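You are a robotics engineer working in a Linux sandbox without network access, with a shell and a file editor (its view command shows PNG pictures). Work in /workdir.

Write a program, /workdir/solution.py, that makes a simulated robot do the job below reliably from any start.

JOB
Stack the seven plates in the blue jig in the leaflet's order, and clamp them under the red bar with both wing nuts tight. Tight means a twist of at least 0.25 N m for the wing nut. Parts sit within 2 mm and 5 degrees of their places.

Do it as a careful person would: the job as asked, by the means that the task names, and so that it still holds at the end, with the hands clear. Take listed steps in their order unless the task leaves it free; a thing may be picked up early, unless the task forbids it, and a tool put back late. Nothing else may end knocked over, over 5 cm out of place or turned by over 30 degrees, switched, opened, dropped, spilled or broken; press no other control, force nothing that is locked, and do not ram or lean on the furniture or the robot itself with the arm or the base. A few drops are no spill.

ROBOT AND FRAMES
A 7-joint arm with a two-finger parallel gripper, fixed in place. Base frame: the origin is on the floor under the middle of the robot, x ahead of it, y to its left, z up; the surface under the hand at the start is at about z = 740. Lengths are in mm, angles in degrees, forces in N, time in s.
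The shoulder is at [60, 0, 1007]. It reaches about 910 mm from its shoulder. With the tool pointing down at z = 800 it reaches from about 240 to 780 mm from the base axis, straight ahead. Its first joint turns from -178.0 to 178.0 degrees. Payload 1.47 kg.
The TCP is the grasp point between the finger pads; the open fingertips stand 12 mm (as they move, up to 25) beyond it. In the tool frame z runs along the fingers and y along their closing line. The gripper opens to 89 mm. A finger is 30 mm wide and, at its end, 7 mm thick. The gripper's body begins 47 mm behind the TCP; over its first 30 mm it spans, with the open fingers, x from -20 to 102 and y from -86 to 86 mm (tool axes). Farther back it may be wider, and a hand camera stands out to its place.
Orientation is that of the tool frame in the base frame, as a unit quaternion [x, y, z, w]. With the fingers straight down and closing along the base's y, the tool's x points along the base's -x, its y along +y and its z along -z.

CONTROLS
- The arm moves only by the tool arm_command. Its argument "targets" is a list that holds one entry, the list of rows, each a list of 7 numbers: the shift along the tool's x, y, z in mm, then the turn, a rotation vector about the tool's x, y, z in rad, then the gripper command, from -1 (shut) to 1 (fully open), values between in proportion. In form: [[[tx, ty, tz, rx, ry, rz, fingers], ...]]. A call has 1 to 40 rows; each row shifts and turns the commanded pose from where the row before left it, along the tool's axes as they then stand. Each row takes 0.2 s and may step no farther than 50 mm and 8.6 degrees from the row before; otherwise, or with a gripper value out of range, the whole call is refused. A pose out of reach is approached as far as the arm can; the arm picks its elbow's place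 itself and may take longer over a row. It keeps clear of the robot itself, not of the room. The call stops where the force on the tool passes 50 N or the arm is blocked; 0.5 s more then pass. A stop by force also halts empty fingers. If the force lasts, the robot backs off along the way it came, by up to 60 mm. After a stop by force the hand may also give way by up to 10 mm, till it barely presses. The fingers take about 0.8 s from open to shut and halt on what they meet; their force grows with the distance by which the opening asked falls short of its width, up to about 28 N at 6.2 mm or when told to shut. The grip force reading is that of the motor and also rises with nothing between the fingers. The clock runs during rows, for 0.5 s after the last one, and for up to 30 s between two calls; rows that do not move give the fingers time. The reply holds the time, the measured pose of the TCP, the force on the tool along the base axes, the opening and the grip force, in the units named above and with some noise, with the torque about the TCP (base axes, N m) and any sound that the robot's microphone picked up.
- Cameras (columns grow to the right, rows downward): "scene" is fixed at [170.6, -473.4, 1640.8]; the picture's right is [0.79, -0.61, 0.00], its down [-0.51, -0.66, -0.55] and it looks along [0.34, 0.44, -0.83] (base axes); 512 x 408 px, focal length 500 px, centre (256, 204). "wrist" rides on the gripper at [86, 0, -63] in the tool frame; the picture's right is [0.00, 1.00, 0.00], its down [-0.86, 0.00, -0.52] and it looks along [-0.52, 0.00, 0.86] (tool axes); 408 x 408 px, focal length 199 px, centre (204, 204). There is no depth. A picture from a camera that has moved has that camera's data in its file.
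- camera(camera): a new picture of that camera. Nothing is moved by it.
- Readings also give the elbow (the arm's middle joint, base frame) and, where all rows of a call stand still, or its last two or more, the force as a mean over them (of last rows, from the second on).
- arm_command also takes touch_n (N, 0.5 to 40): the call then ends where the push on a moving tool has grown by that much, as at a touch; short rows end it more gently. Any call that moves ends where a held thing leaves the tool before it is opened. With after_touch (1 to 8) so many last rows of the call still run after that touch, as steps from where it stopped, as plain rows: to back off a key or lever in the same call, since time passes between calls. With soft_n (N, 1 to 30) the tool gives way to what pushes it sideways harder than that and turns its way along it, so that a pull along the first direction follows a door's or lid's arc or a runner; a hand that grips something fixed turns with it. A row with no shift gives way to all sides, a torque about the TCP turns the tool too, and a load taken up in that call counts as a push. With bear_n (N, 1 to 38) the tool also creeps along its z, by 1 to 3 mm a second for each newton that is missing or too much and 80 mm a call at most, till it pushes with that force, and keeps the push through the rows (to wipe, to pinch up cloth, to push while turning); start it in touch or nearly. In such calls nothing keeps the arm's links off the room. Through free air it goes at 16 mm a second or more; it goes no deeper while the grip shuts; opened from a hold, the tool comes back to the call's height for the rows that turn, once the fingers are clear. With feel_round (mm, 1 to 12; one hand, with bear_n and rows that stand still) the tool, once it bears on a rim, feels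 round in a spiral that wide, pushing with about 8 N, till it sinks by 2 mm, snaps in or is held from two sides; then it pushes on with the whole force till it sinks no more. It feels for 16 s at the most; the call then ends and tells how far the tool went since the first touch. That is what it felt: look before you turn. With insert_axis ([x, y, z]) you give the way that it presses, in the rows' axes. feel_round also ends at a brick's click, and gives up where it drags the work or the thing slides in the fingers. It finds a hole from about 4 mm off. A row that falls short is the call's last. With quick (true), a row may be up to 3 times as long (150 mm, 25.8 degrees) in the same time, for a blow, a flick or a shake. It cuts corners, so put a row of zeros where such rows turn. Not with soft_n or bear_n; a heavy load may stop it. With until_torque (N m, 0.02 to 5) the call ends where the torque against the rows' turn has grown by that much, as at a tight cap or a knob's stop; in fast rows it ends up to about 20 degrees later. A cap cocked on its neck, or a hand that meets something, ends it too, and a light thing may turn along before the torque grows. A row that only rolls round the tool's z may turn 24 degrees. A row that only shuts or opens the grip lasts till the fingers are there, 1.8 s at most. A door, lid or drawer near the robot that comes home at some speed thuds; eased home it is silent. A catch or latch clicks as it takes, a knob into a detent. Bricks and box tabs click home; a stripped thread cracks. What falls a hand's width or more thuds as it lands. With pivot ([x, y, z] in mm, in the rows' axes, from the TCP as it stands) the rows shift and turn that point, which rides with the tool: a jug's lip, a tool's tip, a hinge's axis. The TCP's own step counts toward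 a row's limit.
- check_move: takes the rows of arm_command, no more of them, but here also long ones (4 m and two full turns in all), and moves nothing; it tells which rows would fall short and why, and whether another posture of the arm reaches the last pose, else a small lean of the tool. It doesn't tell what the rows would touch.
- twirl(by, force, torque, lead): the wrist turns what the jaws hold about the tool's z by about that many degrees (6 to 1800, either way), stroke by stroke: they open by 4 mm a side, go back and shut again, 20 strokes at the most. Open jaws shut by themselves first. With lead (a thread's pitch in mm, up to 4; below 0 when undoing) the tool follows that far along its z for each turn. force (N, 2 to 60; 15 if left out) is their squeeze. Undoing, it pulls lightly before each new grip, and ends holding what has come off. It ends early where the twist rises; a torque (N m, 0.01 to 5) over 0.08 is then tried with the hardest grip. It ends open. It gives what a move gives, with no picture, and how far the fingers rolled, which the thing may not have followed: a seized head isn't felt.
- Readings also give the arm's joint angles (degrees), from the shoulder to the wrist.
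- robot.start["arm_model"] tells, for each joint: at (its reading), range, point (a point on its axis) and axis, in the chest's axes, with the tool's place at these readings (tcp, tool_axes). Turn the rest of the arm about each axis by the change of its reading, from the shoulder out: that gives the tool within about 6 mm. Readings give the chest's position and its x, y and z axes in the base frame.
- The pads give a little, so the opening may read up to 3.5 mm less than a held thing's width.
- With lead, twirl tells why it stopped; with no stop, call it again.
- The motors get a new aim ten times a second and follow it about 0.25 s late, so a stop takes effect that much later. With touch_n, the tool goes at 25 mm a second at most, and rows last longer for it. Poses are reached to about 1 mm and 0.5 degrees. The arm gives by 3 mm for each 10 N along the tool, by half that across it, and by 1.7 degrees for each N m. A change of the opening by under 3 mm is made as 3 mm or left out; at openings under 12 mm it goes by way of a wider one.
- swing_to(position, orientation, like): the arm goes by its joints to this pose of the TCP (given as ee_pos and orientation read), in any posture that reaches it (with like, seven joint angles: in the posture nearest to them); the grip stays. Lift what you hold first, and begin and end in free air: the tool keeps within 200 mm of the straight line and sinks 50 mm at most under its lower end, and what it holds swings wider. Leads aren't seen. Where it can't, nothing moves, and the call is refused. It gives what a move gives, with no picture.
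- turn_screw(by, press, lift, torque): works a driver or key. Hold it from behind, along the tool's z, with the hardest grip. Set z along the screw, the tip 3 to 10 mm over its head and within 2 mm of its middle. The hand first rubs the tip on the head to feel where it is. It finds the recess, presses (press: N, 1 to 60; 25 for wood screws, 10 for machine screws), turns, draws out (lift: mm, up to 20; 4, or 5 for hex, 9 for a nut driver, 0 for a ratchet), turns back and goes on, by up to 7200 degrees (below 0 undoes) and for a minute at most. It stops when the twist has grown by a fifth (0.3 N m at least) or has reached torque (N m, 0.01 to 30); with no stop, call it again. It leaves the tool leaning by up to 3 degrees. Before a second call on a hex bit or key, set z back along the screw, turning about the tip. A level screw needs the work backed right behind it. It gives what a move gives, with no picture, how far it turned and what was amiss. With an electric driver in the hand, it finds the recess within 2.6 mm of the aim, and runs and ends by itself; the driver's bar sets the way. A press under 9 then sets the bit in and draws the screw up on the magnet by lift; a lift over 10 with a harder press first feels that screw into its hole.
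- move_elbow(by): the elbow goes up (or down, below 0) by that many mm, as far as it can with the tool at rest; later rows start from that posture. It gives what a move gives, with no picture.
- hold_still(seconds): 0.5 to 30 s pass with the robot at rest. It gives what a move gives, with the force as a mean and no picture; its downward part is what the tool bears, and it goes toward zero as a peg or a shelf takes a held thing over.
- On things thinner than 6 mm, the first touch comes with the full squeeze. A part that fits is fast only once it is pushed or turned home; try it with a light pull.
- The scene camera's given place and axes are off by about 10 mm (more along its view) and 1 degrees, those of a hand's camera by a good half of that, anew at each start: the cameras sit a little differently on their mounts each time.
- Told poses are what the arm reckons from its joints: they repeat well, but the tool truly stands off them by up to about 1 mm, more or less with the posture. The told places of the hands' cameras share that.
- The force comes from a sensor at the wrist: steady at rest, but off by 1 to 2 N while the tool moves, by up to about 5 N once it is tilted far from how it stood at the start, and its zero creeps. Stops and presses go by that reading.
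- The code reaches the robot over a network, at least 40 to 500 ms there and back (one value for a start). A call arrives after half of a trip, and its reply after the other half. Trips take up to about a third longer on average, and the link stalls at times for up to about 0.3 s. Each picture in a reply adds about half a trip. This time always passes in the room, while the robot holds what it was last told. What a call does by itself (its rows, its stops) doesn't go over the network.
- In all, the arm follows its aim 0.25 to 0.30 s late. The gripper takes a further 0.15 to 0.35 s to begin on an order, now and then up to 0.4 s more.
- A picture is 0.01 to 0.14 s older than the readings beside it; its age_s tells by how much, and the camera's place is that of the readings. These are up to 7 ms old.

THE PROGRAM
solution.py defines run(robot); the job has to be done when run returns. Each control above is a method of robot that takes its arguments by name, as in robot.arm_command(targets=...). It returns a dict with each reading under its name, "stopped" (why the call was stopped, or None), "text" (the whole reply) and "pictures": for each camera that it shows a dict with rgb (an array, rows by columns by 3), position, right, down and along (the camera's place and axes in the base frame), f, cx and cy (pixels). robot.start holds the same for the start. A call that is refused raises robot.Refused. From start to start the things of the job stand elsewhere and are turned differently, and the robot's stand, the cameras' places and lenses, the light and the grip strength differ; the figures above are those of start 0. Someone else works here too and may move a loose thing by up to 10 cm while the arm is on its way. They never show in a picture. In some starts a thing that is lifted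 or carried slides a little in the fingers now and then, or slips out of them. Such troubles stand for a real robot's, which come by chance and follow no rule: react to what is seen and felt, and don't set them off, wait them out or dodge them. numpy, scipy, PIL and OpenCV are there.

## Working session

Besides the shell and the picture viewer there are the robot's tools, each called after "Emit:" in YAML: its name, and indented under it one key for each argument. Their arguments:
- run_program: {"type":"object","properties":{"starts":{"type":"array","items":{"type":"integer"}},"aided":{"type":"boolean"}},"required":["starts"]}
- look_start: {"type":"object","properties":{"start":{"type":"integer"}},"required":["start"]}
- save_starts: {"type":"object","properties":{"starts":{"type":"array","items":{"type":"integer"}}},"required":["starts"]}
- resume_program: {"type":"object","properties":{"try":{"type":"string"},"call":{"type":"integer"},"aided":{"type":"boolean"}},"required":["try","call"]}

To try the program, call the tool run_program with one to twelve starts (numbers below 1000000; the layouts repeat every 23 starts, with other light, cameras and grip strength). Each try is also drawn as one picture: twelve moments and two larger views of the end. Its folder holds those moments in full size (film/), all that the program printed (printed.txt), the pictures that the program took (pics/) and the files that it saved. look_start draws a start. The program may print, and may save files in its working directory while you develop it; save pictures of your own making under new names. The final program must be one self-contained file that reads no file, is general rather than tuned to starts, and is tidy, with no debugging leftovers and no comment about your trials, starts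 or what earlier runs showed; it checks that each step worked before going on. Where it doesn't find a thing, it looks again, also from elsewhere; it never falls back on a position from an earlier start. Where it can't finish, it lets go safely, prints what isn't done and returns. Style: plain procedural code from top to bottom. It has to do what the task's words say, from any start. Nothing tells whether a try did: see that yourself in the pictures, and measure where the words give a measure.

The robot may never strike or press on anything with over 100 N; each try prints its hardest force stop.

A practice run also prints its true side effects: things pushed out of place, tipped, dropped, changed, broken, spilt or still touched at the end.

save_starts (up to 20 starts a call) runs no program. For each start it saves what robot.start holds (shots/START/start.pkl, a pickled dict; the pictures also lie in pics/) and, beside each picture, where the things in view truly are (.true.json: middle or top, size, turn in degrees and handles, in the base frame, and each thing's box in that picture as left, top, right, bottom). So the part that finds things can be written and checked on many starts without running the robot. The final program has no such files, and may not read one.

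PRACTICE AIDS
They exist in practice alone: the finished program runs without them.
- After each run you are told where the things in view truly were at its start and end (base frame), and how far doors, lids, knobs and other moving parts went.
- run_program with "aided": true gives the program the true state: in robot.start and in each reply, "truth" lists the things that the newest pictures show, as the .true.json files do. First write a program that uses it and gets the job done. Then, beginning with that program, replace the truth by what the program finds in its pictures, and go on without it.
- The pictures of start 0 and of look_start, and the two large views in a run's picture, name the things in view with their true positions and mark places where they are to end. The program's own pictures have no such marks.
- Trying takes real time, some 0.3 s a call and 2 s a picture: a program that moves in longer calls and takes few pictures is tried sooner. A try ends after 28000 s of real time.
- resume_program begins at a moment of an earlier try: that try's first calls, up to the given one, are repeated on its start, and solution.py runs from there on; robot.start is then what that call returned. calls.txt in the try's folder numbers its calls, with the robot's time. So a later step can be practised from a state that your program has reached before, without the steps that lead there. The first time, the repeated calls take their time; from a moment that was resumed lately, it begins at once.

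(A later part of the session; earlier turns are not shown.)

```bash
cd /workdir && cat src/e_tumbled.py src/f_pick.py
```

```text
# ---------------------------------------------------------------- finding a part that has fallen

def unexplained(view, what):
    """A copy of a view without the known things; its mask shows where such a part may be."""
    hidden, known = np.zeros((2, *view.free.shape), np.uint8)
    for pose, shape in known_things(JIG):
        for pixel in outline_of(shape, pose, view)[1]:
            cv2.circle(known, pixel.round().astype(int), 1, 1, -1)
    leaflet = project(view, carry(now.leaflet, LEAFLET.corners - [4, 0, 0])).clip(-9999, 9999)
    cv2.fillConvexPoly(hidden, cv2.convexHull(leaflet.astype(np.int32)), 1)
    grain = view.grain * ((known | hidden) == 0)[..., None]
    busy = cv2.dilate(cv2.blur(np.linalg.norm(grain, axis=2) * view.free, (3, 3)), np.ones((25, 25)))
    mask = cv2.blur(shows(view, what.colours), (3, 3)) * (busy > 0.55) * (hidden == 0)
    return SimpleNamespace(**{**vars(view), "grain": cv2.GaussianBlur(grain, (0, 0), 0.9),
                              "mask": mask})


def likeness(what, poses, views):
    """From 0 to 1, for many poses of a part's middle: how well edges and colour fit them."""
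    shape = what.shape
    some = np.linspace(0, len(shape.point) - 1, 90).astype(int)
    point = shape.point[some] - [0, 0, what.height / 2]
    turn, place = poses[:, :3, :3], poses[:, None, :3, 3]
    points, along = (vectors @ turn.transpose(0, 2, 1) for vectors in (point, shape.along[some]))
    inner = 0.7 * points[:, ::3] + place
    lengthwise = np.abs(shape.along[some, 0]) > 0.7
    total, looks = np.zeros((2, len(poses)))
    for view in views:
        seen = sample(view.free, project(view, place), cv2.INTER_NEAREST)[:, 0] > 0
        if seen.any():
            sight = (view.eye[:3, 3] - place[seen]) @ turn[seen] - point
            pixels = project(view, (points + place)[seen])
            shown = (sight * shape.face_a[some]).sum(2) * (sight * shape.face_b[some]).sum(2) < 0
            shown &= sample(view.free, pixels, cv2.INTER_NEAREST) > 0
            x, y = np.moveaxis(project(view, (points + along + place)[seen]) - pixels, 2, 0)
            grain = sample(view.grain, pixels)
            edge = (grain[..., 0] * (y * y - x * x) - grain[..., 1] * 2 * x * y) / (x * x + y * y)
            edge = np.prod([0.1 + np.maximum(0, (edge * on).sum(1)) / (on.sum(1) + 1)
                            for on in (shown & lengthwise, shown & ~lengthwise)], 0) ** 0.5
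            colour = sample(view.mask, project(view, inner[seen])).mean(1)
            weight = shown.sum(1) * 1e3 / (sight[:, 0] ** 2).sum(1)
            total[seen] += weight * edge * (0.2 + colour)
            looks[seen] += weight
    room = (gaps(inner, JIG) > 0).mean(1) * (inner[..., 2] > TABLE).all(1)
    return total / (looks + 0.2) * room ** 4


def hunt(what, views, places):
    """Shakes many random poses of a part, round these places, toward what the views show."""
    rng = np.random.default_rng(len(places))
    poses = np.tile(np.eye(4), (12000, 1, 1))
    poses[:, :3, 3] = rng.choice(places, len(poses)) + rng.normal(0, 3, (len(poses), 3))
    angles = rng.uniform(-180, 180, (len(poses), 3)) * [1, 0.15, 1]
    poses[:, :3, :3] = Rotation.from_euler("ZYX", angles, degrees=True).as_matrix()
    poses = poses[np.argsort(-likeness(what, poses, views))]
    reach = np.array([1, 1, 1, 3 / what.width, 2 / what.length, 2 / what.length])
    for count, size in zip(np.geomspace(400, 20, 30).astype(int), np.geomspace(5, 0.5, 30)):
        change = rng.normal(size=(10 * count, 6)) * (rng.random((10 * count, 6)) < 0.6)
        change[:count] = 0
        tries = poses[:count] @ nudge(change * reach * size).reshape(10, count, 4, 4)
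        scores = likeness(what, tries.reshape(-1, 4, 4), views).reshape(10, count)
        poses = tries[scores.argmax(0), np.arange(count)][np.argsort(-scores.max(0))]
    return poses[0] @ frame([0, 0, -what.height / 2])


def spots(views):
    """Points over the table that lie in the views' masks and in nothing known."""
    masks = [view.mask for view in views]
    points = np.vstack([(MAP + [0, 0, height])[plan_of(views, masks, height) > 0.5]
                        for height in range(4, 108, 8)])
    points = points[covers(now.jig, (-470, 470), (-260, 330), points)]
    return points[gaps(points, JIG) > 2]


def inspect(name, place):
    """Looks at a place from three sides, and notes a part that lies there in whatever way."""
    what, views = KINDS[name], []
    grip(56)
    for turn in (270, 180, 90):
        tool = downward([*place[:2], max(880, place[2] + 95)], bearing(frame(place)) - turn)
        while gaps(carry(tool, hand(56))).min() < 15:
            tool = frame([-10, 0, 5]) @ tool
        travel(drawn_in(tool))
        views.append(look())
    clues = [unexplained(view, what) for view in views]
    places = np.vstack([place, spots(clues)])
    pose = hunt(what, clues, places[np.linalg.norm(places - place, axis=1) < 40])
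    pose = fit(what.shape, pose, views, (2, 2, 2, 5, 3, 3))
    if name != "nut" and pose[2, 2] < 0:
        pose = pose @ frame([0, 0, what.height], roll=180)
    if is_flat(pose):
        pose = level(pose, pose[2, 3])
    part = SimpleNamespace(name=name, pose=pose)
    if borne_out(part, views) > what.proof:
        now.parts.insert(0, part)


def search(name):
    """Sweeps the table, again and from elsewhere, until all parts of a kind are found."""
    what, views = KINDS[name], []
    for turn in range(3):
        views = views[-10:] + sweep(turn)
        now.parts = [part for part in now.parts if borne_out(part, views) > KINDS[part.name].proof]
        for part in find_parts(views):
            if missing()[part.name] and gaps(middle_of(part), JIG) > 0:
                inspect(part.name, middle_of(part))
        clues = [unexplained(view, what) for view in views]
        places = spots(clues)
        for _ in range(4):
            if missing()[name] and len(places):
                place = carry(hunt(what, clues, places), [0, 0, what.height / 2])
                inspect(name, place)
                places = places[np.linalg.norm((places - place)[:, :2], axis=1) > 30]
        if not missing()[name]:
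            return

# ---------------------------------------------------------------- picking up

def flat_grasps(part):
    """Ways to take a part that lies flat: cost, fingertip pose, width, twist, fit for use."""
    what = KINDS[part.name]
    leans = (0, 4, 8, 12, 16, 20, 24, 28, 33)
    if part.name == "nut":
        ways = [(0, yaw, 0, lean, 42) for yaw in (90, 270) for lean in leans]
        ways += [(20 + abs(twist) / 3, yaw + twist, 0, lean, 18)
                 for yaw in (0, 180) for twist in (0, -25, 25) for lean in leans]
    else:
        ways = [(0.5 * abs(twist), yaw + twist, 0, lean, what.width)
                for yaw in (0, 180) for twist in (0, -10, 10, -20, 20) for lean in leans]
        ways += [(8, yaw, shift, 0, what.width) for yaw in (0, 180) for shift in (-15, 15)]
    for cost, yaw, shift, lean, width in ways:
        sink = np.sin(np.radians(lean))
        low = 2.5 + 11 * sink if part.name == "nut" else what.height - 9.5 + 6 * sink
        yield SimpleNamespace(cost=cost + lean, tips=part.pose @ downward([shift, 0, low], yaw, lean),
                              width=width, opening=min(width + 18, 56), twist=wrap(yaw, 90),
                              rough=False,
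                              usable=part.name != "nut" or (width == 42 and lean == 0))


def righting(held):
    """The lean of the tool, of those possible near the table, that brings a part most level."""
    return LEANS[(LEANS @ held)[:, 2, 2].argmax()]


def rough_grasps(part):
    """Ways to get hold of a part however it lies, good enough to put it down elsewhere."""
    what, pose = KINDS[part.name], part.pose
    heading = np.degrees(np.arctan2(pose[1, 0], pose[0, 0]))
    if part.name == "nut":
        height, yaws, shifts, leans = 15, range(0, 360, 45), [0], range(-24, 49, 8)
    else:
        height, yaws, shifts, leans = what.height / 2, (0, 180), range(-48, 49, 12), (0, 15, 30)
    for yaw, shift, lean, depth, slack in product(yaws, shifts, leans, (10, 6, 3), (18, 10)):
        tips = downward(carry(pose, [shift, 0, height]), heading + yaw, lean) @ frame([0, 0, depth])
        held = np.linalg.inv(tips) @ pose
        width = np.ptp(carry(held, what.shape.corners)[:, 1])
        askew = np.degrees(np.arccos(min(1, (righting(held) @ held)[2, 2])))
        cost = 140 - 3 * depth - slack + abs(shift) / 2 + abs(lean) / 3 + max(0, askew - 25) / 2
        yield SimpleNamespace(cost=cost, tips=tips, width=width, opening=round(width + slack),
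                              twist=0, rough=True, usable=False)


def best_grasp(part):
    """The grasp that is within reach, keeps clear of other things and costs least."""
    grasps = [*rough_grasps(part), *(flat_grasps(part) if is_flat(part.pose) else [])]
    best, lowest = None, np.inf
    for grasp in sorted(grasps, key=lambda grasp: grasp.cost):
        if grasp.cost > lowest:
            break
        edge = carry(grasp.tips, box((-11, 11), (-grasp.width / 2, grasp.width / 2), [0]))
        tool = raised(grasp.tips, max(0, TABLE + 0.3 - edge[:, 2].min()))
        grasp.tool = tool = tool @ frame([0, 0, -tip_of(grasp.width)])
        if overreach(tool) < 0 and 15 < wrist_turn(tool) < 345:
            points = carry(tool, hand(grasp.opening))
            gap = min(gaps(points, but=part).min(), points[:, 2].min() - TABLE + 4)
            cost = grasp.cost + 8 * max(0, 4 - gap) + 40 * max(0, 1 - gap)
            cost += abs(wrist_turn(tool) - 180) / 90
            cost += 60 * sum(apart(tool, failed) < 10 for failed in now.failed)
            if cost < lowest:
                best, lowest = grasp, cost
    if best is None:
        raise Setback(f"the {KINDS[part.name].name} is out of reach")
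    return best


def backed(tool, by):
    return drawn_in(tool @ frame([0, 0, -by]))


def check_place(part):
    """Takes a close look at a part, and tells whether it lies where it is expected."""
    what, view, pose = KINDS[part.name], look(), part.pose
    if is_flat(pose):
        turns = range(0, 180, 8) if part.name == "nut" else range(-6, 7, 2)
        pose = scan(what.shape, [pose @ frame(yaw=turn) for turn in turns], [view],
                    (what.length / 5, 8, 0))
        pose = fit(what.shape, pose, [view], (3, 3, 0.5, 0.3, 0.3, 5))
    if support(what.shape, pose, view) < what.proof * (1 if is_flat(pose) else 0.5):
        return False
    part.pose = pose
    return True


def take(name):
    """Takes up the first known part of a kind."""
    what = KINDS[name]
    part = next((part for part in now.parts if part.name == name), None)
    if part is None:
        raise Setback(f"no {what.name} was found")
    grasp = best_grasp(part)
    grip(grasp.opening)
    travel(backed(grasp.tool, 55 if grasp.rough else 42))
    if not check_place(part):
        move(drawn_in(backed(grasp.tool, 70) @ frame([-40, 0, 0])))
        if not check_place(part):
            now.parts = [other for other in now.parts if other is not part]
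            raise Setback(f"the {what.name} is not where it was")
    grasp = best_grasp(part)
    grip(grasp.opening)
    if abs(wrist_turn(grasp.tool) - wrist_turn(now.tool)) > 30:
        travel(backed(grasp.tool, 42))
    settle(backed(grasp.tool, 22 if name == "nut" or grasp.rough else 14))
    now.parts = [other for other in now.parts if other is not part]
    now.failed.append(grasp.tool)
    if not feel(grasp.tool, 6, 2.5):
        if now.tool[2, 3] > grasp.tool[2, 3] + (7 if grasp.rough else 2.5):
            raise Setback(f"the fingers met something over the {what.name}")
        move(raised(now.tool, 0.3 + tip_of(grasp.width) - tip_of(grasp.opening)))
    grip(0)
    if grasp.rough and 0.4 < now.opening < grasp.width + 5:
        grasp.width = now.opening
    if now.opening < 0.4 or not -4 < now.opening - grasp.width < 2 + 0.4 * abs(grasp.twist):
        grip(grasp.opening)
        raise Setback(f"the fingers missed the {what.name}")
    now.failed = []
    held = np.linalg.inv(now.tool) @ part.pose @ frame(yaw=grasp.twist)
    now.load = SimpleNamespace(name=name, pose=held, grasp=grasp)
    held[1, 3] -= middle_of(now.load)[1]
    move(drawn_in(raised(now.tool, 25)), step=8)


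def pick(name):
    """Takes up a part, putting it down and taking it anew until it is held fit for use."""
    for _ in range(4):
        if missing()[name]:
            search(name)
        take(name)
        if now.load.grasp.usable:
            return
        set_aside()
    raise Setback(f"the {KINDS[name].name} does not come to lie right")


def holding():
    return now.load is not None and now.opening > max(0.3, now.load.grasp.width - 5)


def check_grip():
    if not holding():
        raise Setback(f"the {KINDS[now.load.name].name} has slipped out of the fingers")


def check_hold():
    """Measures how the held part sits in the fingers now."""
    check_grip()
    what, view = KINDS[now.load.name], look()
    if now.load.name == "nut":
        pivot, axis, span, leeway = 17.7, "roll", (0, 0, 8), (1, 0.1, 3, 3, 0.7, 0.7)
    else:
        pivot, axis, span, leeway = what.height / 2, "pitch", (12, 0, 12), (3, 1, 3, 0.7, 3, 0.7)
    turned = [now.tool @ now.load.pose @ frame([0, 0, pivot], **{axis: turn}) @ frame([0, 0, -pivot])
              for turn in range(-26, 27, 2)]
    pose = fit(what.shape, scan(what.shape, turned, [view], span), [view], leeway)
    if support(what.shape, pose, view) < 0.7 * what.proof:
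        raise Setback(f"the {what.name} has shifted in the fingers")
    now.load.pose = np.linalg.inv(now.tool) @ pose


def tool_for(pose):
    """The tool pose that brings the held part to a pose, or to the same turned end for end."""
    tools = [pose @ frame(yaw=yaw) @ np.linalg.inv(now.load.pose) for yaw in (0, 180)]
    return min(tools, key=lambda tool: abs(wrist_turn(tool) - 110))


def set_aside():
    """Puts the held part down on a free spot of the table, as level as the hand can get it."""
    name, held = now.load.name, now.load.pose
    lean, load = righting(held), carry(held, KINDS[name].shape.point[::4])
    points = np.r_[hand(56)[::3], load]
    tool, lowest = None, np.inf
    for x, y in product(range(-200, -59, 20), range(-260, 261, 20)):
        spot = frame(now.jig[:3, 3] + [x, y, -carry(lean, load)[:, 2].min()])
        spot = spot @ frame(yaw=bearing(spot) - 180) @ lean
        cost = 20 * max(0, 35 - gaps(carry(spot, points)).min()) + 20 * max(0, overreach(spot) + 20)
        if cost + apart(spot, now.tool) < lowest:
            tool, lowest = spot, cost + apart(spot, now.tool)
    travel(raised(tool, 30))
    feel(raised(tool, -1), 4, 2.0)
    check_grip()
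    part = SimpleNamespace(name=name, pose=now.tool @ held)
    sure = is_flat(part.pose) and not now.load.grasp.rough
    if not sure:
        move(raised(now.tool, 3))
    let_go(now.opening + 14)
    move(backed(now.tool, 40), step=10)
    if sure:
        now.parts.insert(0, SimpleNamespace(name=name, pose=level(part.pose, TABLE)))
    else:
        inspect(name, middle_of(part))


def let_go(opening):
    grip(opening)
    now.load = None
```

```bash
cd /workdir && cat src/g_stack.py src/h_nut.py src/i_run.py src/zdebug.py src/zdrop.txt
```

```text
# ---------------------------------------------------------------- stacking

def stack_ends_at(top):
    """Presses lightly on the middle of the stack, and tells whether it has this height."""
    tool = now.jig @ downward([0, 0, top + tip_of(0)], 180)
    move(raised(tool, max(12, now.tool[2, 3] + 18 - tool[2, 3])))
    grip(0)
    if feel(raised(tool, 4), 5, 2.0):
        feel(raised(tool, -12), 5, 1.0)
    excess = now.tool[2, 3] - tool[2, 3]
    move(raised(now.tool, 50))
    return abs(excess) < 2.2


def fell_into_place(what, top):
    """Feels whether a lost part lies on the stack, with nothing of it jutting out at the sides."""
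    grip(what.width + 8)
    tool = now.jig @ downward([0, 0, top - 3 + tip_of(what.width + 8)], 180)
    travel(raised(tool, STUD_HEIGHT + 35 - top))
    return feel(tool, 4, 4.0) and stack_ends_at(top)


def lower_in(seat, mouth):
    """Lowers the held part through the jig's mouth to its seat, both heights above the table."""
    travel(tool_for(raised(now.jig, STUD_HEIGHT + 14)))
    aside = np.zeros(3)
    for _ in range(4):
        check_hold()
        goal = tool_for(raised(now.jig, seat))
        settle(raised(frame(aside) @ goal, mouth - seat + 3))
        wait()
        free = now.force
        for _ in range(3):
            arrived = feel(frame(aside) @ goal, 10, 2.0)
            check_grip()
            left = now.tool[2, 3] - goal[2, 3]
            tips = carry(now.tool, box((-11, 11), [0], [tip_of(now.opening)]))[:, 2].min()
            if arrived or left < 1 or (tips < TABLE + seat + 0.5 and left < mouth - seat - 1):
                return
            wait()
            aside[:2] += 0.12 * (now.force - free)[:2]
            if left > mouth - seat - 6:
                break
        move(raised(goal, STUD_HEIGHT + 14 - seat), step=10)
    raise Setback(f"the {KINDS[now.load.name].name} does not go into the jig")


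def stack(name, seat):
    """Lays a plate or the bar on the stack, whose top is at the seat's height."""
    what = KINDS[name]
    if missing()[name] and fell_into_place(what, seat + what.height):
        return
    pick(name)
    lower_in(seat, STUD_HEIGHT if name == "bar" else WALL_HEIGHT)
    let_go(what.width + 12)
    if not stack_ends_at(seat + what.height):
        raise Setback(f"the {what.name} does not lie on the stack")

# ---------------------------------------------------------------- the wing nuts

def stud(end, height=0.0):
    return now.jig @ frame([end * STUD_OFFSET, 0, height])


def turning(end, angle, step, sink=0.0):
    """Tool poses that turn clockwise round a stud."""
    axis = frame(stud(end)[:3, 3])
    count = 1 + int(abs(angle) / step)
    return [axis @ frame([0, 0, -sink * share], -angle * share) @ np.linalg.inv(axis) @ now.tool
            for share in np.arange(1, count + 1) / count]


def nut_on(end):
    """Looks at the nut on a stud: its height above the table and the yaw of its wings."""
    shape, view = KINDS["nut"].shape, look()
    poses = [stud(end, 83) @ frame(yaw=yaw) for yaw in range(0, 180, 8)]
    pose = fit(shape, scan(shape, poses, [view], (1, 1, 11)), [view], (0.3, 0.3, 4, 0.3, 0.3, 8))
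    return SimpleNamespace(end=end, height=pose[2, 3] - now.jig[2, 3], yaw=yaw_of(pose))


def visit(end):
    """Goes over a stud with open fingers and looks at its nut."""
    grip(54)
    travel(downward(stud(end, STUD_HEIGHT + 44)[:3, 3], bearing(stud(end)) - 180))
    return nut_on(end)


def start_nut(end):
    """Sets a nut on a stud and turns it until its thread holds."""
    pick("nut")
    over = downward(stud(end, STUD_HEIGHT + 40)[:3, 3], bearing(stud(end)) - 45)
    for aside in (0, -2.5, 2.5):
        travel(over)
        check_hold()
        if tilt_of(now.load.pose) > 6:
            raise Setback("the wing nut has tipped in the fingers")
        miss = stud(end, STUD_HEIGHT + 2) - over @ now.load.pose
        tool = frame(miss[:3, 3]) @ over @ frame([aside, 0, 0])
        settle(tool)
        feel(raised(tool, -10), 3, 1.0)
        check_grip()
        follow(turning(end, 290, 12), bear_n=5)
        check_grip()
        pose = now.tool @ now.load.pose
        if pose[2, 3] < TABLE + STUD_HEIGHT - 6 or not feel(raised(now.tool, 10), 11, 1.0):
            check_grip()
            now.fixed.append((pose, KINDS["nut"].shape))
            let_go(54)
            move(raised(now.tool, 35))
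            return
    raise Setback("the wing nut does not go onto its stud")


def take_on_stud(nut, across):
    """Grips a nut on its stud across its "wings" or its "hub", with the wrist wound back."""
    width, yaw = (42, nut.yaw + 90) if across == "wings" else (18, nut.yaw)
    place = stud(nut.end, nut.height + 2.5 + tip_of(width))
    tool = downward(place[:3, 3], bearing(place) - 15 - (bearing(place) - 15 - yaw) % 180)
    grip(54)
    if apart(now.tool, tool) > 10:
        move(raised(now.tool, 26), raised(downward(place[:3, 3], yaw_of(now.tool)), 26))
    if not follow(turning(nut.end, wrist_turn(tool) - wrist_turn(now.tool), 22)):
        raise Setback("the fingers met a wing nut")
    for _ in range(3):
        move(tool)
        if apart(now.tool, tool) < 0.7:
            break
    grip(0)
    if abs(now.opening - width) > 4:
        raise Setback("the fingers missed the wing nut")


def run_down(nut):
    """Gives a nut up to half a turn, and tells whether it has met the bar."""
    take_on_stud(nut, "wings")
    angle = min(180, 345 - wrist_turn(now.tool))
    seated = not follow(turning(nut.end, angle, 16, angle / 360 * 1.25), until_torque=0.13)
    grip(54)
    return seated


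def tighten(nut, twist):
    """Turns a seated nut in small steps until it resists with a twist, and tells whether it did."""
    take_on_stud(nut, "hub")
    wait()
    zero, reached = now.torque[2], 0.0
    while reached < twist and wrist_turn(now.tool) < 335:
        follow(turning(nut.end, np.clip((twist - reached) * 30, 5, 10), 5))
        reached = now.torque[2] - zero
    grip(54)
    return reached >= twist


# ---------------------------------------------------------------- the job

def free_hand():
    """Puts down what the hand still holds, opens it and raises it."""
    if holding():
        move(lifted(now.tool, 875), step=10)
        set_aside()
    let_go(54)
    move(lifted(now.tool, 875), step=10)


def insist(step, *arguments):
    """Tries a step several times, each with an empty hand."""
    for attempt in range(6):
        try:
            if attempt:
                free_hand()
            return step(*arguments)
        except (Setback, now.robot.Refused) as setback:
            trouble = setback
    raise Setback(trouble)


def clamp():
    """Runs both nuts down evenly, so that the bar stays level, and tightens them in turn."""
    nuts = [visit(end) for end in (1, -1)]
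    loose, i = [0, 1], 1
    for _ in range(50):
        if i not in loose or nuts[i].height < CLAMP_HEIGHT + 1.2:
            i = max(loose, key=lambda k: nuts[k].height)
        if run_down(nuts[i]):
            loose.remove(i)
        nuts[i] = nut_on(nuts[i].end)
        if not loose:
            break
    if loose or max(nut.height for nut in nuts) > CLAMP_HEIGHT + 2.5:
        raise Setback("a wing nut does not run down to the bar")
    for twist in (0.35, 0.6):
        for i in (i, 1 - i):
            for _ in range(4):
                tight = tighten(nuts[i], twist)
                nuts[i] = nut_on(nuts[i].end)
                if tight:
                    break
            else:
                raise Setback("a wing nut does not get tight")


def run(robot):
    now.robot, now.fingers, now.load = robot, 1.0, None
    now.jig, now.leaflet = None, None
    now.parts, now.fixed, now.failed, now.offsets = [], [], [], []
    now.todo = [*LEAFLET_ORDER, "bar", "nut", "nut"]
    note(robot.start)
    try:
        insist(get_ready)
        seat = ANVIL_HEIGHT
        for name in [*LEAFLET_ORDER, "bar"]:
            insist(stack, name, seat)
            now.todo.remove(name)
            now.fixed.append((raised(now.jig, seat), KINDS[name].shape))
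            seat += KINDS[name].height
        for end in (1, -1):
            insist(start_nut, end)
            now.todo.remove("nut")
        insist(clamp)
    except (Setback, robot.Refused) as setback:
        steps = [f"fitting a {KINDS[name].name}" for name in now.todo] + ["tightening the nuts"]
        print(f"Stopped, because {setback}. Not done: {', '.join(steps)}.")
    with suppress(Setback, robot.Refused):
        free_hand()
        move(drawn_in(raised(now.tool, 100)))


# ---- development only
import pickle as _pk, traceback as _tb, time as _time
_log=open('log.txt','w'); _views=[]; _depth=[0]; _t=[0.0]; _truth={}
def _v(T): return np.r_[T[:3,3],yaw_of(T),tilt_of(T)].round(1).tolist()
def _say(*a): print(f'{_t[0]:7.1f}','  '*_depth[0],*a,file=_log,flush=True)
def _short(x):
    if isinstance(x,np.ndarray) and x.shape==(4,4): return _v(x)
    if isinstance(x,SimpleNamespace): return {k:_short(v) for k,v in vars(x).items() if k in('name','pose','tool','lean','twist','width','height','yaw','end','cost','rough')} if not hasattr(x,'rgb') else 'view'
    if isinstance(x,np.ndarray): return x.round(1).tolist() if x.size<7 else x.shape
    if isinstance(x,(float,np.floating)): return round(float(x),2)
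    if isinstance(x,(list,tuple)): return [_short(y) for y in x] if len(x)<8 else f'[{len(x)}]'
    return x
def _wrap(name,after=None):
    f=globals()[name]
    def g(*a,**k):
        _say('>',name,*_short(a)); _depth[0]+=1
        try: r=f(*a,**k)
        except Setback as e:
            _depth[0]-=1; _say('! '+name,e)
            if not hasattr(e,'said'): e.said=1; print(round(_t[0]),name,e)
            raise
        _depth[0]-=1; _say('<',name,_short(r),after() if after else ''); return r
    globals()[name]=g
_note=note; _calls=[0]
def note(reply):
    _t[0]=reply['time_s']; _calls[0]+=1
    try: return _note(reply)
    finally: _say('.',_calls[0]-1,_v(now.tool),'F',reply['contact_force'],'T',reply['ft_torque'],'o',reply['opening'],'j3',round(now.joints[2]),'j7',round(now.joints[6]),(reply.get('stopped') or '')[:90],*[k[:12]+':'+str(v)[:110] for k,v in reply.items() if k not in _KNOWN and 'joints allow' not in k])
_KNOWN={'stopped','text','time_s','ee_pos','orientation','contact_force','ft_torque','opening','grip_force','joint angles','elbow','chest position','chest axes','pictures','arm_model','truth'}
_digest=digest
def digest(picture,tool,opening):
    _calls[0]+=1
    _views.append((_t[0],picture,tool,opening,now.mount)); _say('* view',len(_views)-1,_v(tool)); return _digest(picture,tool,opening)
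_support=support; _last=[0]
def support(*a):
    _last[0]=round(float(_support(*a)),2); return _last[0]
_wrap('find_jig'); _wrap('measure_jig',lambda:(_v(now.jig),now.mount[:3,3].round(2),np.degrees(Rotation.from_matrix(now.mount[:3,:3]).as_rotvec()).round(2),_last))
_wrap('take_stock',lambda:(_v(now.leaflet),[(p.name,_v(p.pose)) for p in now.parts]))
_wrap('check_place',lambda:_last); _wrap('best_grasp'); _wrap('take',lambda:_short(now.load))
_wrap('check_hold',lambda:(_v(frame(pitch=180)@now.load.pose),_last)); _wrap('nut_on',lambda:_last)
for _n in ('stack_ends_at','fell_into_place','lower_in','stack','set_aside','start_nut','run_down','tighten','free_hand','sweep','unwind','search','hunt'): _wrap(_n)
_bo=borne_out; _b=[0]
def borne_out(p,v):
    _b[0]=(round(float(_bo(p,v)),2),_v(p.pose),round(p.pose[2,2],2)); return _b[0][0]
_wrap('inspect',lambda:_b[0])
_run=run
def run(robot):
    t0=_time.time()
    try: _run(robot)
    except Exception: _say(_tb.format_exc()); print(_tb.format_exc()[-600:])
    _pk.dump(_views,open('views.pkl','wb')); print('end',round(_t[0]),'real',round(_time.time()-t0))

# ---- drop injection
_follow=follow; _rng=[None]; _left={}; _count=Counter()
def follow(poses,**o):
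    if _rng[0] is None: _rng[0]=np.random.default_rng(int(abs(now.tool[:3,3]).sum()*1000+now.robot.start['pictures']['wrist']['rgb'].sum()))
    k=len(now.todo)
    if now.load is None or not now.load.grasp.usable or not holding() or 'bear_n' in o or k not in DROPS: return _follow(poses,**o)
    if k not in _left: _left[k]=int(_rng[0].integers(2,ROWS))
    if _left[k]<0 or _left[k]>=len(poses):
        _left[k]-=len(poses) if _left[k]>=0 else 0
        return _follow(poses,**o)
    n=_left[k]; _count[k]+=1; _left[k]=-1 if _count[k]>=TIMES else int(_rng[0].integers(2,ROWS)); ps=poses[:n+3][:38]; rows=[]
    for i,(a,b) in enumerate(zip([now.tool,*ps],ps+[ps[-1]]*2)):
        s=np.linalg.inv(a)@b
        rows.append([*s[:3,3].tolist(),*Rotation.from_matrix(s[:3,:3]).as_rotvec().tolist(),now.fingers if i<n-1 else (now.opening+25)/44.45-1])
    rows.append([0]*6+[(now.opening+25)/44.45-1])
    note(now.robot.arm_command(targets=[rows],**o)); wait()
    _say('DROP',now.load.name,_v(now.tool)); print(round(_t[0]),'DROP',now.load.name,_v(np.linalg.inv(now.jig)@now.tool)[:3])
    _follow([raised(now.tool,20)]); _follow([now.tool]*5)
    return False

def insist(step,*a,_insist=insist):
    if len(now.todo)<min(DROPS): raise Setback('test over')
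    return _insist(step,*a)
import builtins
def print(*a,**k): builtins.print(*[x[:70] if isinstance(x,str) and x.startswith('Stopped') else x for x in a],**k)
```

```bash
cd /workdir && cat lg.sh raw.sh lq.sh t30.py; ls runs | tail -30; ./raw.sh 021_start12 1590 1730 | cut -c1-220 | tail -90
```

```text
#!/bin/bash
# lg.sh dir [from] [to] : high-level log
awk -v a=${2:-0} -v b=${3:-99999} '$1>=a && $1<=b' /workdir/runs/$1/log.txt | grep -v '^ *[0-9.]* *\. ' | grep -v '\* view' | grep -v '> \(best_grasp\|check_\|find_\|measure\|take_stock\|probe\|nut_on\|sweep\)\|< \(sweep\|stack\|lower_in\)' | tr -d "'{}" | tr -s ' ' | cut -c1-${W:-170}
#!/bin/bash
awk -v a=${2:-0} -v b=${3:-99999} '$1>=a && $1<=b' /workdir/runs/$1/log.txt | tr -d "'{}," | tr -s ' ' | cut -c1-${W:-150}
#!/bin/bash
awk -v a=${2:-0} -v b=${3:-99999} '$1>=a && $1<=b' /workdir/runs/$1/log.txt | grep -v "stopped in row [0-9]*: the force on the tool \(rose\|grew\|has grown\)" | awk '/< best_grasp/{g=$0; next} /< take |! take/{print g} /DROP|< inspect|! take|! set_aside|< take |stopped|> sweep/{print}' | tr -d "'{}," | sed 's/np.float64//g; s/; the commanded.*//; s/twist: 0.0 //; s/rough: False //; s/twist: 0 //; s/None //; s/name: nut pose: //; s/ T \[[^]]*\]//; s/stopped in row//; s/best_grasp cost:/G/; s/rough: True/R/; s/width: /w/; s/tool: //' | tr -s ' ' | cut -c1-${W:-125}
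from tl import *
import sys,re
# t30.py run:time ... shows the last inspect views before that time with the fitted pose
ims=[]
for a in sys.argv[1:]:
    d,t=a.split(':'); t=float(t); W=views(d); L=open(f'runs/{d}/log.txt').read().split('\n')
    idx=[int(l.split()[3]) for l in L if '* view' in l and float(l.split()[0])<=t][-4:]
    for i in idx[1:]:
        v=W[i]; ims.append(label(cv2.resize((255*(v.rgb[40:300,74:334,::-1]/255)**.75).astype(np.uint8),(330,330),interpolation=cv2.INTER_CUBIC),f'{d} {v.t:.0f}'))
cv2.imwrite('v/a.png',grid(ims,3))
018_start61
018_start75
019_start0
019_start1
019_start10
019_start11
019_start2
019_start3
019_start4
019_start5
019_start6
019_start7
019_start8
019_start9
020_start12
020_start13
020_start14
020_start15
020_start16
020_start17
020_start18
020_start19
021_start12
021_start13
021_start14
021_start15
021_start16
021_start17
021_start18
021_start19
 1594.3 . 649 [478.6 -139.1 879.9 -108.1 0.1] F [0.3 -0.4 -0.3] T [0.12 0.05 0.05] o 55.9 j3 -41 j7 -92 mean force:[0.43 -0.47 -0.27]
 1594.3 * view 159 [479.0 -138.8 879.6 -108.1 0.7]
 1594.3 > hunt name: wing nut width: 19 height: 21 [view view view] (509 3)
 1594.3 < hunt [485.7 -145.6 750.4 70.7 78.4] 
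 1594.3 < inspect None (0.6 [485.9 -145.7 750.3 74.7 76.6] np.float64(-0.23))
 1594.3 < search None 
 1594.3 > take nut
 1594.3 > best_grasp name: nut pose: [485.9 -145.7 750.3 74.7 76.6]
 1594.3 < best_grasp cost: 102.21 width: 41.25 twist: 0 rough: True tool: [472.2 -130.6 766.9 -46.2 24.0] 
 1602.9 . 651 [478.6 -139.1 879.8 -108.1 0.1] F [0.3 -0.4 -0.3] T [0.12 0.04 0.05] o 58.8 j3 -41 j7 -92 mean force:[0.36 -0.42 -0.34]
 1606.9 . 652 [457.0 -114.1 816.8 -46.3 23.6] F [0.5 -0.3 -0.3] T [0.12 0.09 0.04] o 58.8 j3 -36 j7 -98 
 1606.9 > check_place name: nut pose: [485.9 -145.7 750.3 74.7 76.6]
 1606.9 * view 160 [457.5 -113.8 817.0 -46.3 23.7]
 1606.9 < check_place True [0.57]
 1606.9 > best_grasp name: nut pose: [485.9 -145.7 750.3 74.7 76.6]
 1606.9 < best_grasp cost: 102.21 width: 41.25 twist: 0 rough: True tool: [472.2 -130.6 766.9 -46.2 24.0] 
 1608.8 . 654 [464.7 -124.8 793.5 -46.3 24.2] F [1.0 0.1 -0.1] T [0.08 0.18 0.01] o 58.8 j3 -37 j7 -93 
 1610.1 . 655 [466.4 -123.5 789.6 -46.3 24.2] F [0.7 -0.4 0.2] T [0.14 0.15 0.04] o 58.8 j3 -37 j7 -91 
 1611.5 . 656 [465.8 -125.0 788.6 -45.9 23.8] F [0.7 -0.3 -0.2] T [0.12 0.13 0.03] o 58.8 j3 -37 j7 -93 
 1612.9 . 657 [466.3 -123.5 787.4 -46.3 24.2] F [0.8 -0.7 -0.5] T [0.16 0.11 0.04] o 58.8 j3 -37 j7 -90 
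 1614.2 . 658 [465.6 -124.7 786.2 -46.2 23.7] F [1.2 0.0 -0.3] T [0.08 0.19 0.01] o 58.8 j3 -36 j7 -93 
 1615.5 . 659 [466.1 -123.5 787.3 -46.3 24.3] F [0.7 -0.3 -0.2] T [0.13 0.12 0.03] o 58.8 j3 -38 j7 -89 
 1618.3 . 660 [472.1 -131.0 767.5 -46.3 23.7] F [0.7 -0.5 -0.1] T [0.15 0.14 0.03] o 58.8 j3 -38 j7 -88 
 1620.2 . 661 [473.7 -130.3 772.1 -46.4 23.9] F [0.8 -0.5 0.1] T [0.16 0.17 0.03] o 16.9 j3 -36 j7 -89 stopped in row 1: the force on the tool passed 
 1621.5 . 662 [473.9 -130.2 787.9 -46.3 24.0] F [0.9 -0.1 -0.2] T [0.1 0.15 0.01] o 0.0 j3 -34 j7 -94 stopped in row 3: the held thing left the tool; 
 1621.5 ! take a move was cut short
 1621.5 ! start_nut a move was cut short
 1621.5 > free_hand
 1623.4 . 663 [473.8 -130.1 787.9 -46.4 24.0] F [0.9 -0.3 -0.2] T [0.11 0.14 0.02] o 53.6 j3 -34 j7 -94 mean force:[0.89 -0.24 -0.22] stops so far:1 t
 1626.4 . 664 [474.1 -129.6 874.1 -46.4 24.0] F [0.7 -0.4 -0.4] T [0.13 0.12 0.03] o 53.6 j3 -30 j7 -113 stops so far:1 the hardest at 50 N
 1626.4 < free_hand None 
 1626.4 > start_nut -1
 1626.4 > search nut
 1626.4 > sweep 0
 1628.3 . 665 [473.7 -129.9 874.8 -46.4 24.0] F [0.5 -0.4 -0.5] T [0.14 0.09 0.03] o 88.4 j3 -30 j7 -113 mean force:[0.52 -0.36 -0.46] stops so far:1 
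 1634.6 . 666 [469.9 280.0 949.6 -179.7 25.1] F [0.8 -0.3 0.3] T [0.16 0.15 0.1] o 88.4 j3 14 j7 57 mean force:[0.9 -0.19 0.08] stops so far:1 the har
 1634.6 * view 161 [470.0 280.0 949.5 -180.0 25.1]
 1637.9 . 668 [469.8 70.3 949.1 180.0 25.1] F [0.8 -0.3 -0.2] T [0.16 0.13 0.09] o 88.4 j3 -9 j7 25 mean force:[0.88 -0.89 -0.1] stops so far:1 the ha
 1637.9 * view 162 [470.0 70.8 949.2 179.9 25.1]
 1641.2 . 670 [470.9 -141.1 949.9 179.9 24.8] F [1.0 -0.4 0.0] T [0.17 0.17 0.1] o 88.4 j3 -41 j7 -12 mean force:[1.18 -0.86 0.0] stops so far:1 the h
 1641.2 * view 163 [470.7 -140.8 949.9 -180.0 24.8]
 1644.5 . 672 [470.8 -349.7 950.3 -179.9 25.1] F [1.0 -0.3 -0.2] T [0.16 0.15 0.08] o 88.4 j3 -101 j7 -48 mean force:[1.33 -0.94 -0.25] stops so far:1
 1644.5 * view 164 [470.8 -350.2 950.3 -179.8 25.0]
 1644.5 > unwind
 1647.6 . 674 [448.9 -174.7 1070.5 -180.0 0.3] F [1.3 -0.6 -0.3] T [0.16 0.22 0.04] o 88.4 j3 -45 j7 -15 stops so far:1 the hardest at 50 N
 1649.4 . 675 [449.9 -175.4 1069.7 179.9 0.3] F [1.1 -0.5 -0.2] T [0.15 0.19 0.04] o 88.4 j3 -19 j7 -21 stops so far:1 the hardest at 50 N
 1649.4 < unwind None 
 1652.3 . 676 [590.8 -349.0 950.5 -179.8 25.0] F [0.9 -0.1 -0.2] T [0.13 0.14 0.1] o 88.4 j3 -23 j7 -59 mean force:[1.55 -0.48 -0.04] stops so far:1 t
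 1652.3 * view 165 [590.7 -348.7 950.0 -179.7 25.0]
 1655.8 . 678 [590.1 -140.0 949.8 179.6 25.4] F [1.0 -0.5 -0.3] T [0.18 0.15 0.12] o 88.4 j3 -18 j7 -28 mean force:[0.92 -0.1 -0.28] stops so far:1 th
 1655.8 * view 166 [590.3 -140.0 950.0 179.7 25.4]
 1659.1 . 680 [589.6 69.9 948.7 -179.9 25.1] F [0.8 -0.4 -0.3] T [0.17 0.1 0.09] o 88.4 j3 -5 j7 15 mean force:[0.91 0.03 -0.06] stops so far:1 the ha
 1659.1 * view 167 [589.6 69.9 948.7 -180.0 24.9]
 1662.4 . 682 [589.7 279.7 950.9 -179.9 25.1] F [0.9 -0.4 -0.4] T [0.17 0.13 0.1] o 88.4 j3 4 j7 47 mean force:[1.09 0.02 -0.32] stops so far:1 the ha
 1662.4 * view 168 [590.6 279.9 951.0 -180.0 25.0]
 1662.4 < sweep [8] 
 1662.4 > hunt name: wing nut width: 19 height: 21 [8] (10666 3)
 1662.4 < hunt [493.2 -148.6 753.0 140.5 69.5] 
 1662.4 > inspect nut [483.7 -151.3 749.3]
 1681.5 . 684 [590.5 280.3 950.8 -179.9 24.8] F [1.1 -0.3 -0.3] T [0.16 0.15 0.09] o 56.4 j3 4 j7 47 mean force:[1.08 -0.25 -0.27] stops so far:1 the 
 1686.5 . 685 [482.9 -151.6 878.9 70.5 0.3] F [0.9 -0.3 -0.5] T [0.11 0.13 0.05] o 56.4 j3 -21 j7 88 mean force:[0.92 -0.65 -0.46] stops so far:1 the 
 1686.5 * view 169 [483.0 -151.1 879.2 70.4 0.7]
 1691.2 . 687 [484.4 -151.8 880.2 160.4 0.1] F [0.8 -0.2 -0.3] T [0.08 0.14 0.05] o 56.4 j3 -18 j7 -1 mean force:[0.83 -0.25 -0.3] stops so far:1 the 
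 1691.2 * view 170 [484.2 -151.6 880.2 160.4 0.5]
 1695.7 . 689 [483.6 -151.5 880.3 -109.8 0.2] F [1.0 -0.3 -0.3] T [0.11 0.19 0.05] o 56.4 j3 -15 j7 -91 mean force:[1.06 -0.19 -0.39] stops so far:1 t
 1695.7 * view 171 [483.6 -151.4 880.3 -109.8 0.7]
 1695.7 > hunt name: wing nut width: 19 height: 21 [view view view] (513 3)
 1695.7 < hunt [493.2 -147.9 753.7 128.4 67.1] 
 1695.7 < inspect None (0.63 [493.4 -146.8 750.8 139.7 75.5] np.float64(-0.25))
 1695.7 < search None 
 1695.7 > take nut
 1695.7 > best_grasp name: nut pose: [493.4 -146.8 750.8 139.7 75.5]
 1695.7 < best_grasp cost: 102.77 width: 41.27 twist: 0 rough: True tool: [474.4 -154.0 766.9 22.3 24.0] 
 1704.8 . 691 [483.6 -151.5 880.3 -109.8 0.2] F [1.1 -0.3 -0.3] T [0.11 0.18 0.05] o 59.5 j3 -15 j7 -91 mean force:[1.03 -0.26 -0.34] stops so far:1 t
 1713.0 . 692 [453.4 -163.2 816.5 22.2 24.0] F [1.1 0.2 0.0] T [0.09 0.16 0.09] o 59.5 j3 -28 j7 84 stops so far:1 the hardest at 50 N
 1713.0 > check_place name: nut pose: [493.4 -146.8 750.8 139.7 75.5]
 1713.0 * view 172 [453.5 -162.5 816.8 22.3 24.1]
 1713.0 < check_place True [0.53]
 1713.0 > best_grasp name: nut pose: [493.4 -146.8 750.8 139.7 75.5]
 1713.0 < best_grasp cost: 102.77 width: 41.27 twist: 0 rough: True tool: [474.4 -154.0 766.9 22.3 24.0] 
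 1714.9 . 694 [466.0 -157.0 793.9 22.3 24.1] F [0.8 -0.1 -0.4] T [0.13 0.11 0.11] o 59.5 j3 -26 j7 77 stops so far:1 the hardest at 50 N
 1716.2 . 695 [466.5 -158.3 789.8 22.3 23.6] F [1.2 0.0 -0.3] T [0.12 0.17 0.11] o 59.5 j3 -26 j7 77 stops so far:1 the hardest at 50 N
 1717.5 . 696 [465.6 -157.6 787.9 22.3 23.9] F [1.3 -0.5 -0.4] T [0.2 0.18 0.14] o 59.5 j3 -26 j7 76 stops so far:1 the hardest at 50 N
 1718.9 . 697 [466.5 -156.8 787.6 22.2 24.0] F [1.5 -0.4 -0.4] T [0.19 0.21 0.14] o 59.5 j3 -25 j7 75 stops so far:1 the hardest at 50 N
 1720.2 . 698 [465.7 -157.4 786.6 22.2 24.0] F [1.3 0.2 -0.2] T [0.11 0.19 0.11] o 59.5 j3 -25 j7 75 stops so far:1 the hardest at 50 N
 1722.9 . 699 [474.8 -153.9 767.6 22.4 24.1] F [1.2 0.0 -0.4] T [0.13 0.17 0.13] o 59.5 j3 -23 j7 70 stops so far:1 the hardest at 50 N
 1725.2 . 700 [475.4 -153.9 769.2 22.5 24.2] F [-0.4 1.0 6.4] T [0.18 0.29 0.13] o 16.9 j3 -23 j7 70 mean force:[0.27 0.47 3.92] stops so far:1 the ha
 1727.2 . 701 [474.9 -153.2 792.8 22.5 24.2] F [1.4 -0.4 -0.6] T [0.18 0.21 0.14] o 16.9 j3 -25 j7 77 stops so far:1 the hardest at 50 N
 1727.2 < take None name: nut pose: [-10.1 -0.4 24.7 128.5 80.2]
 1727.2 > set_aside
```

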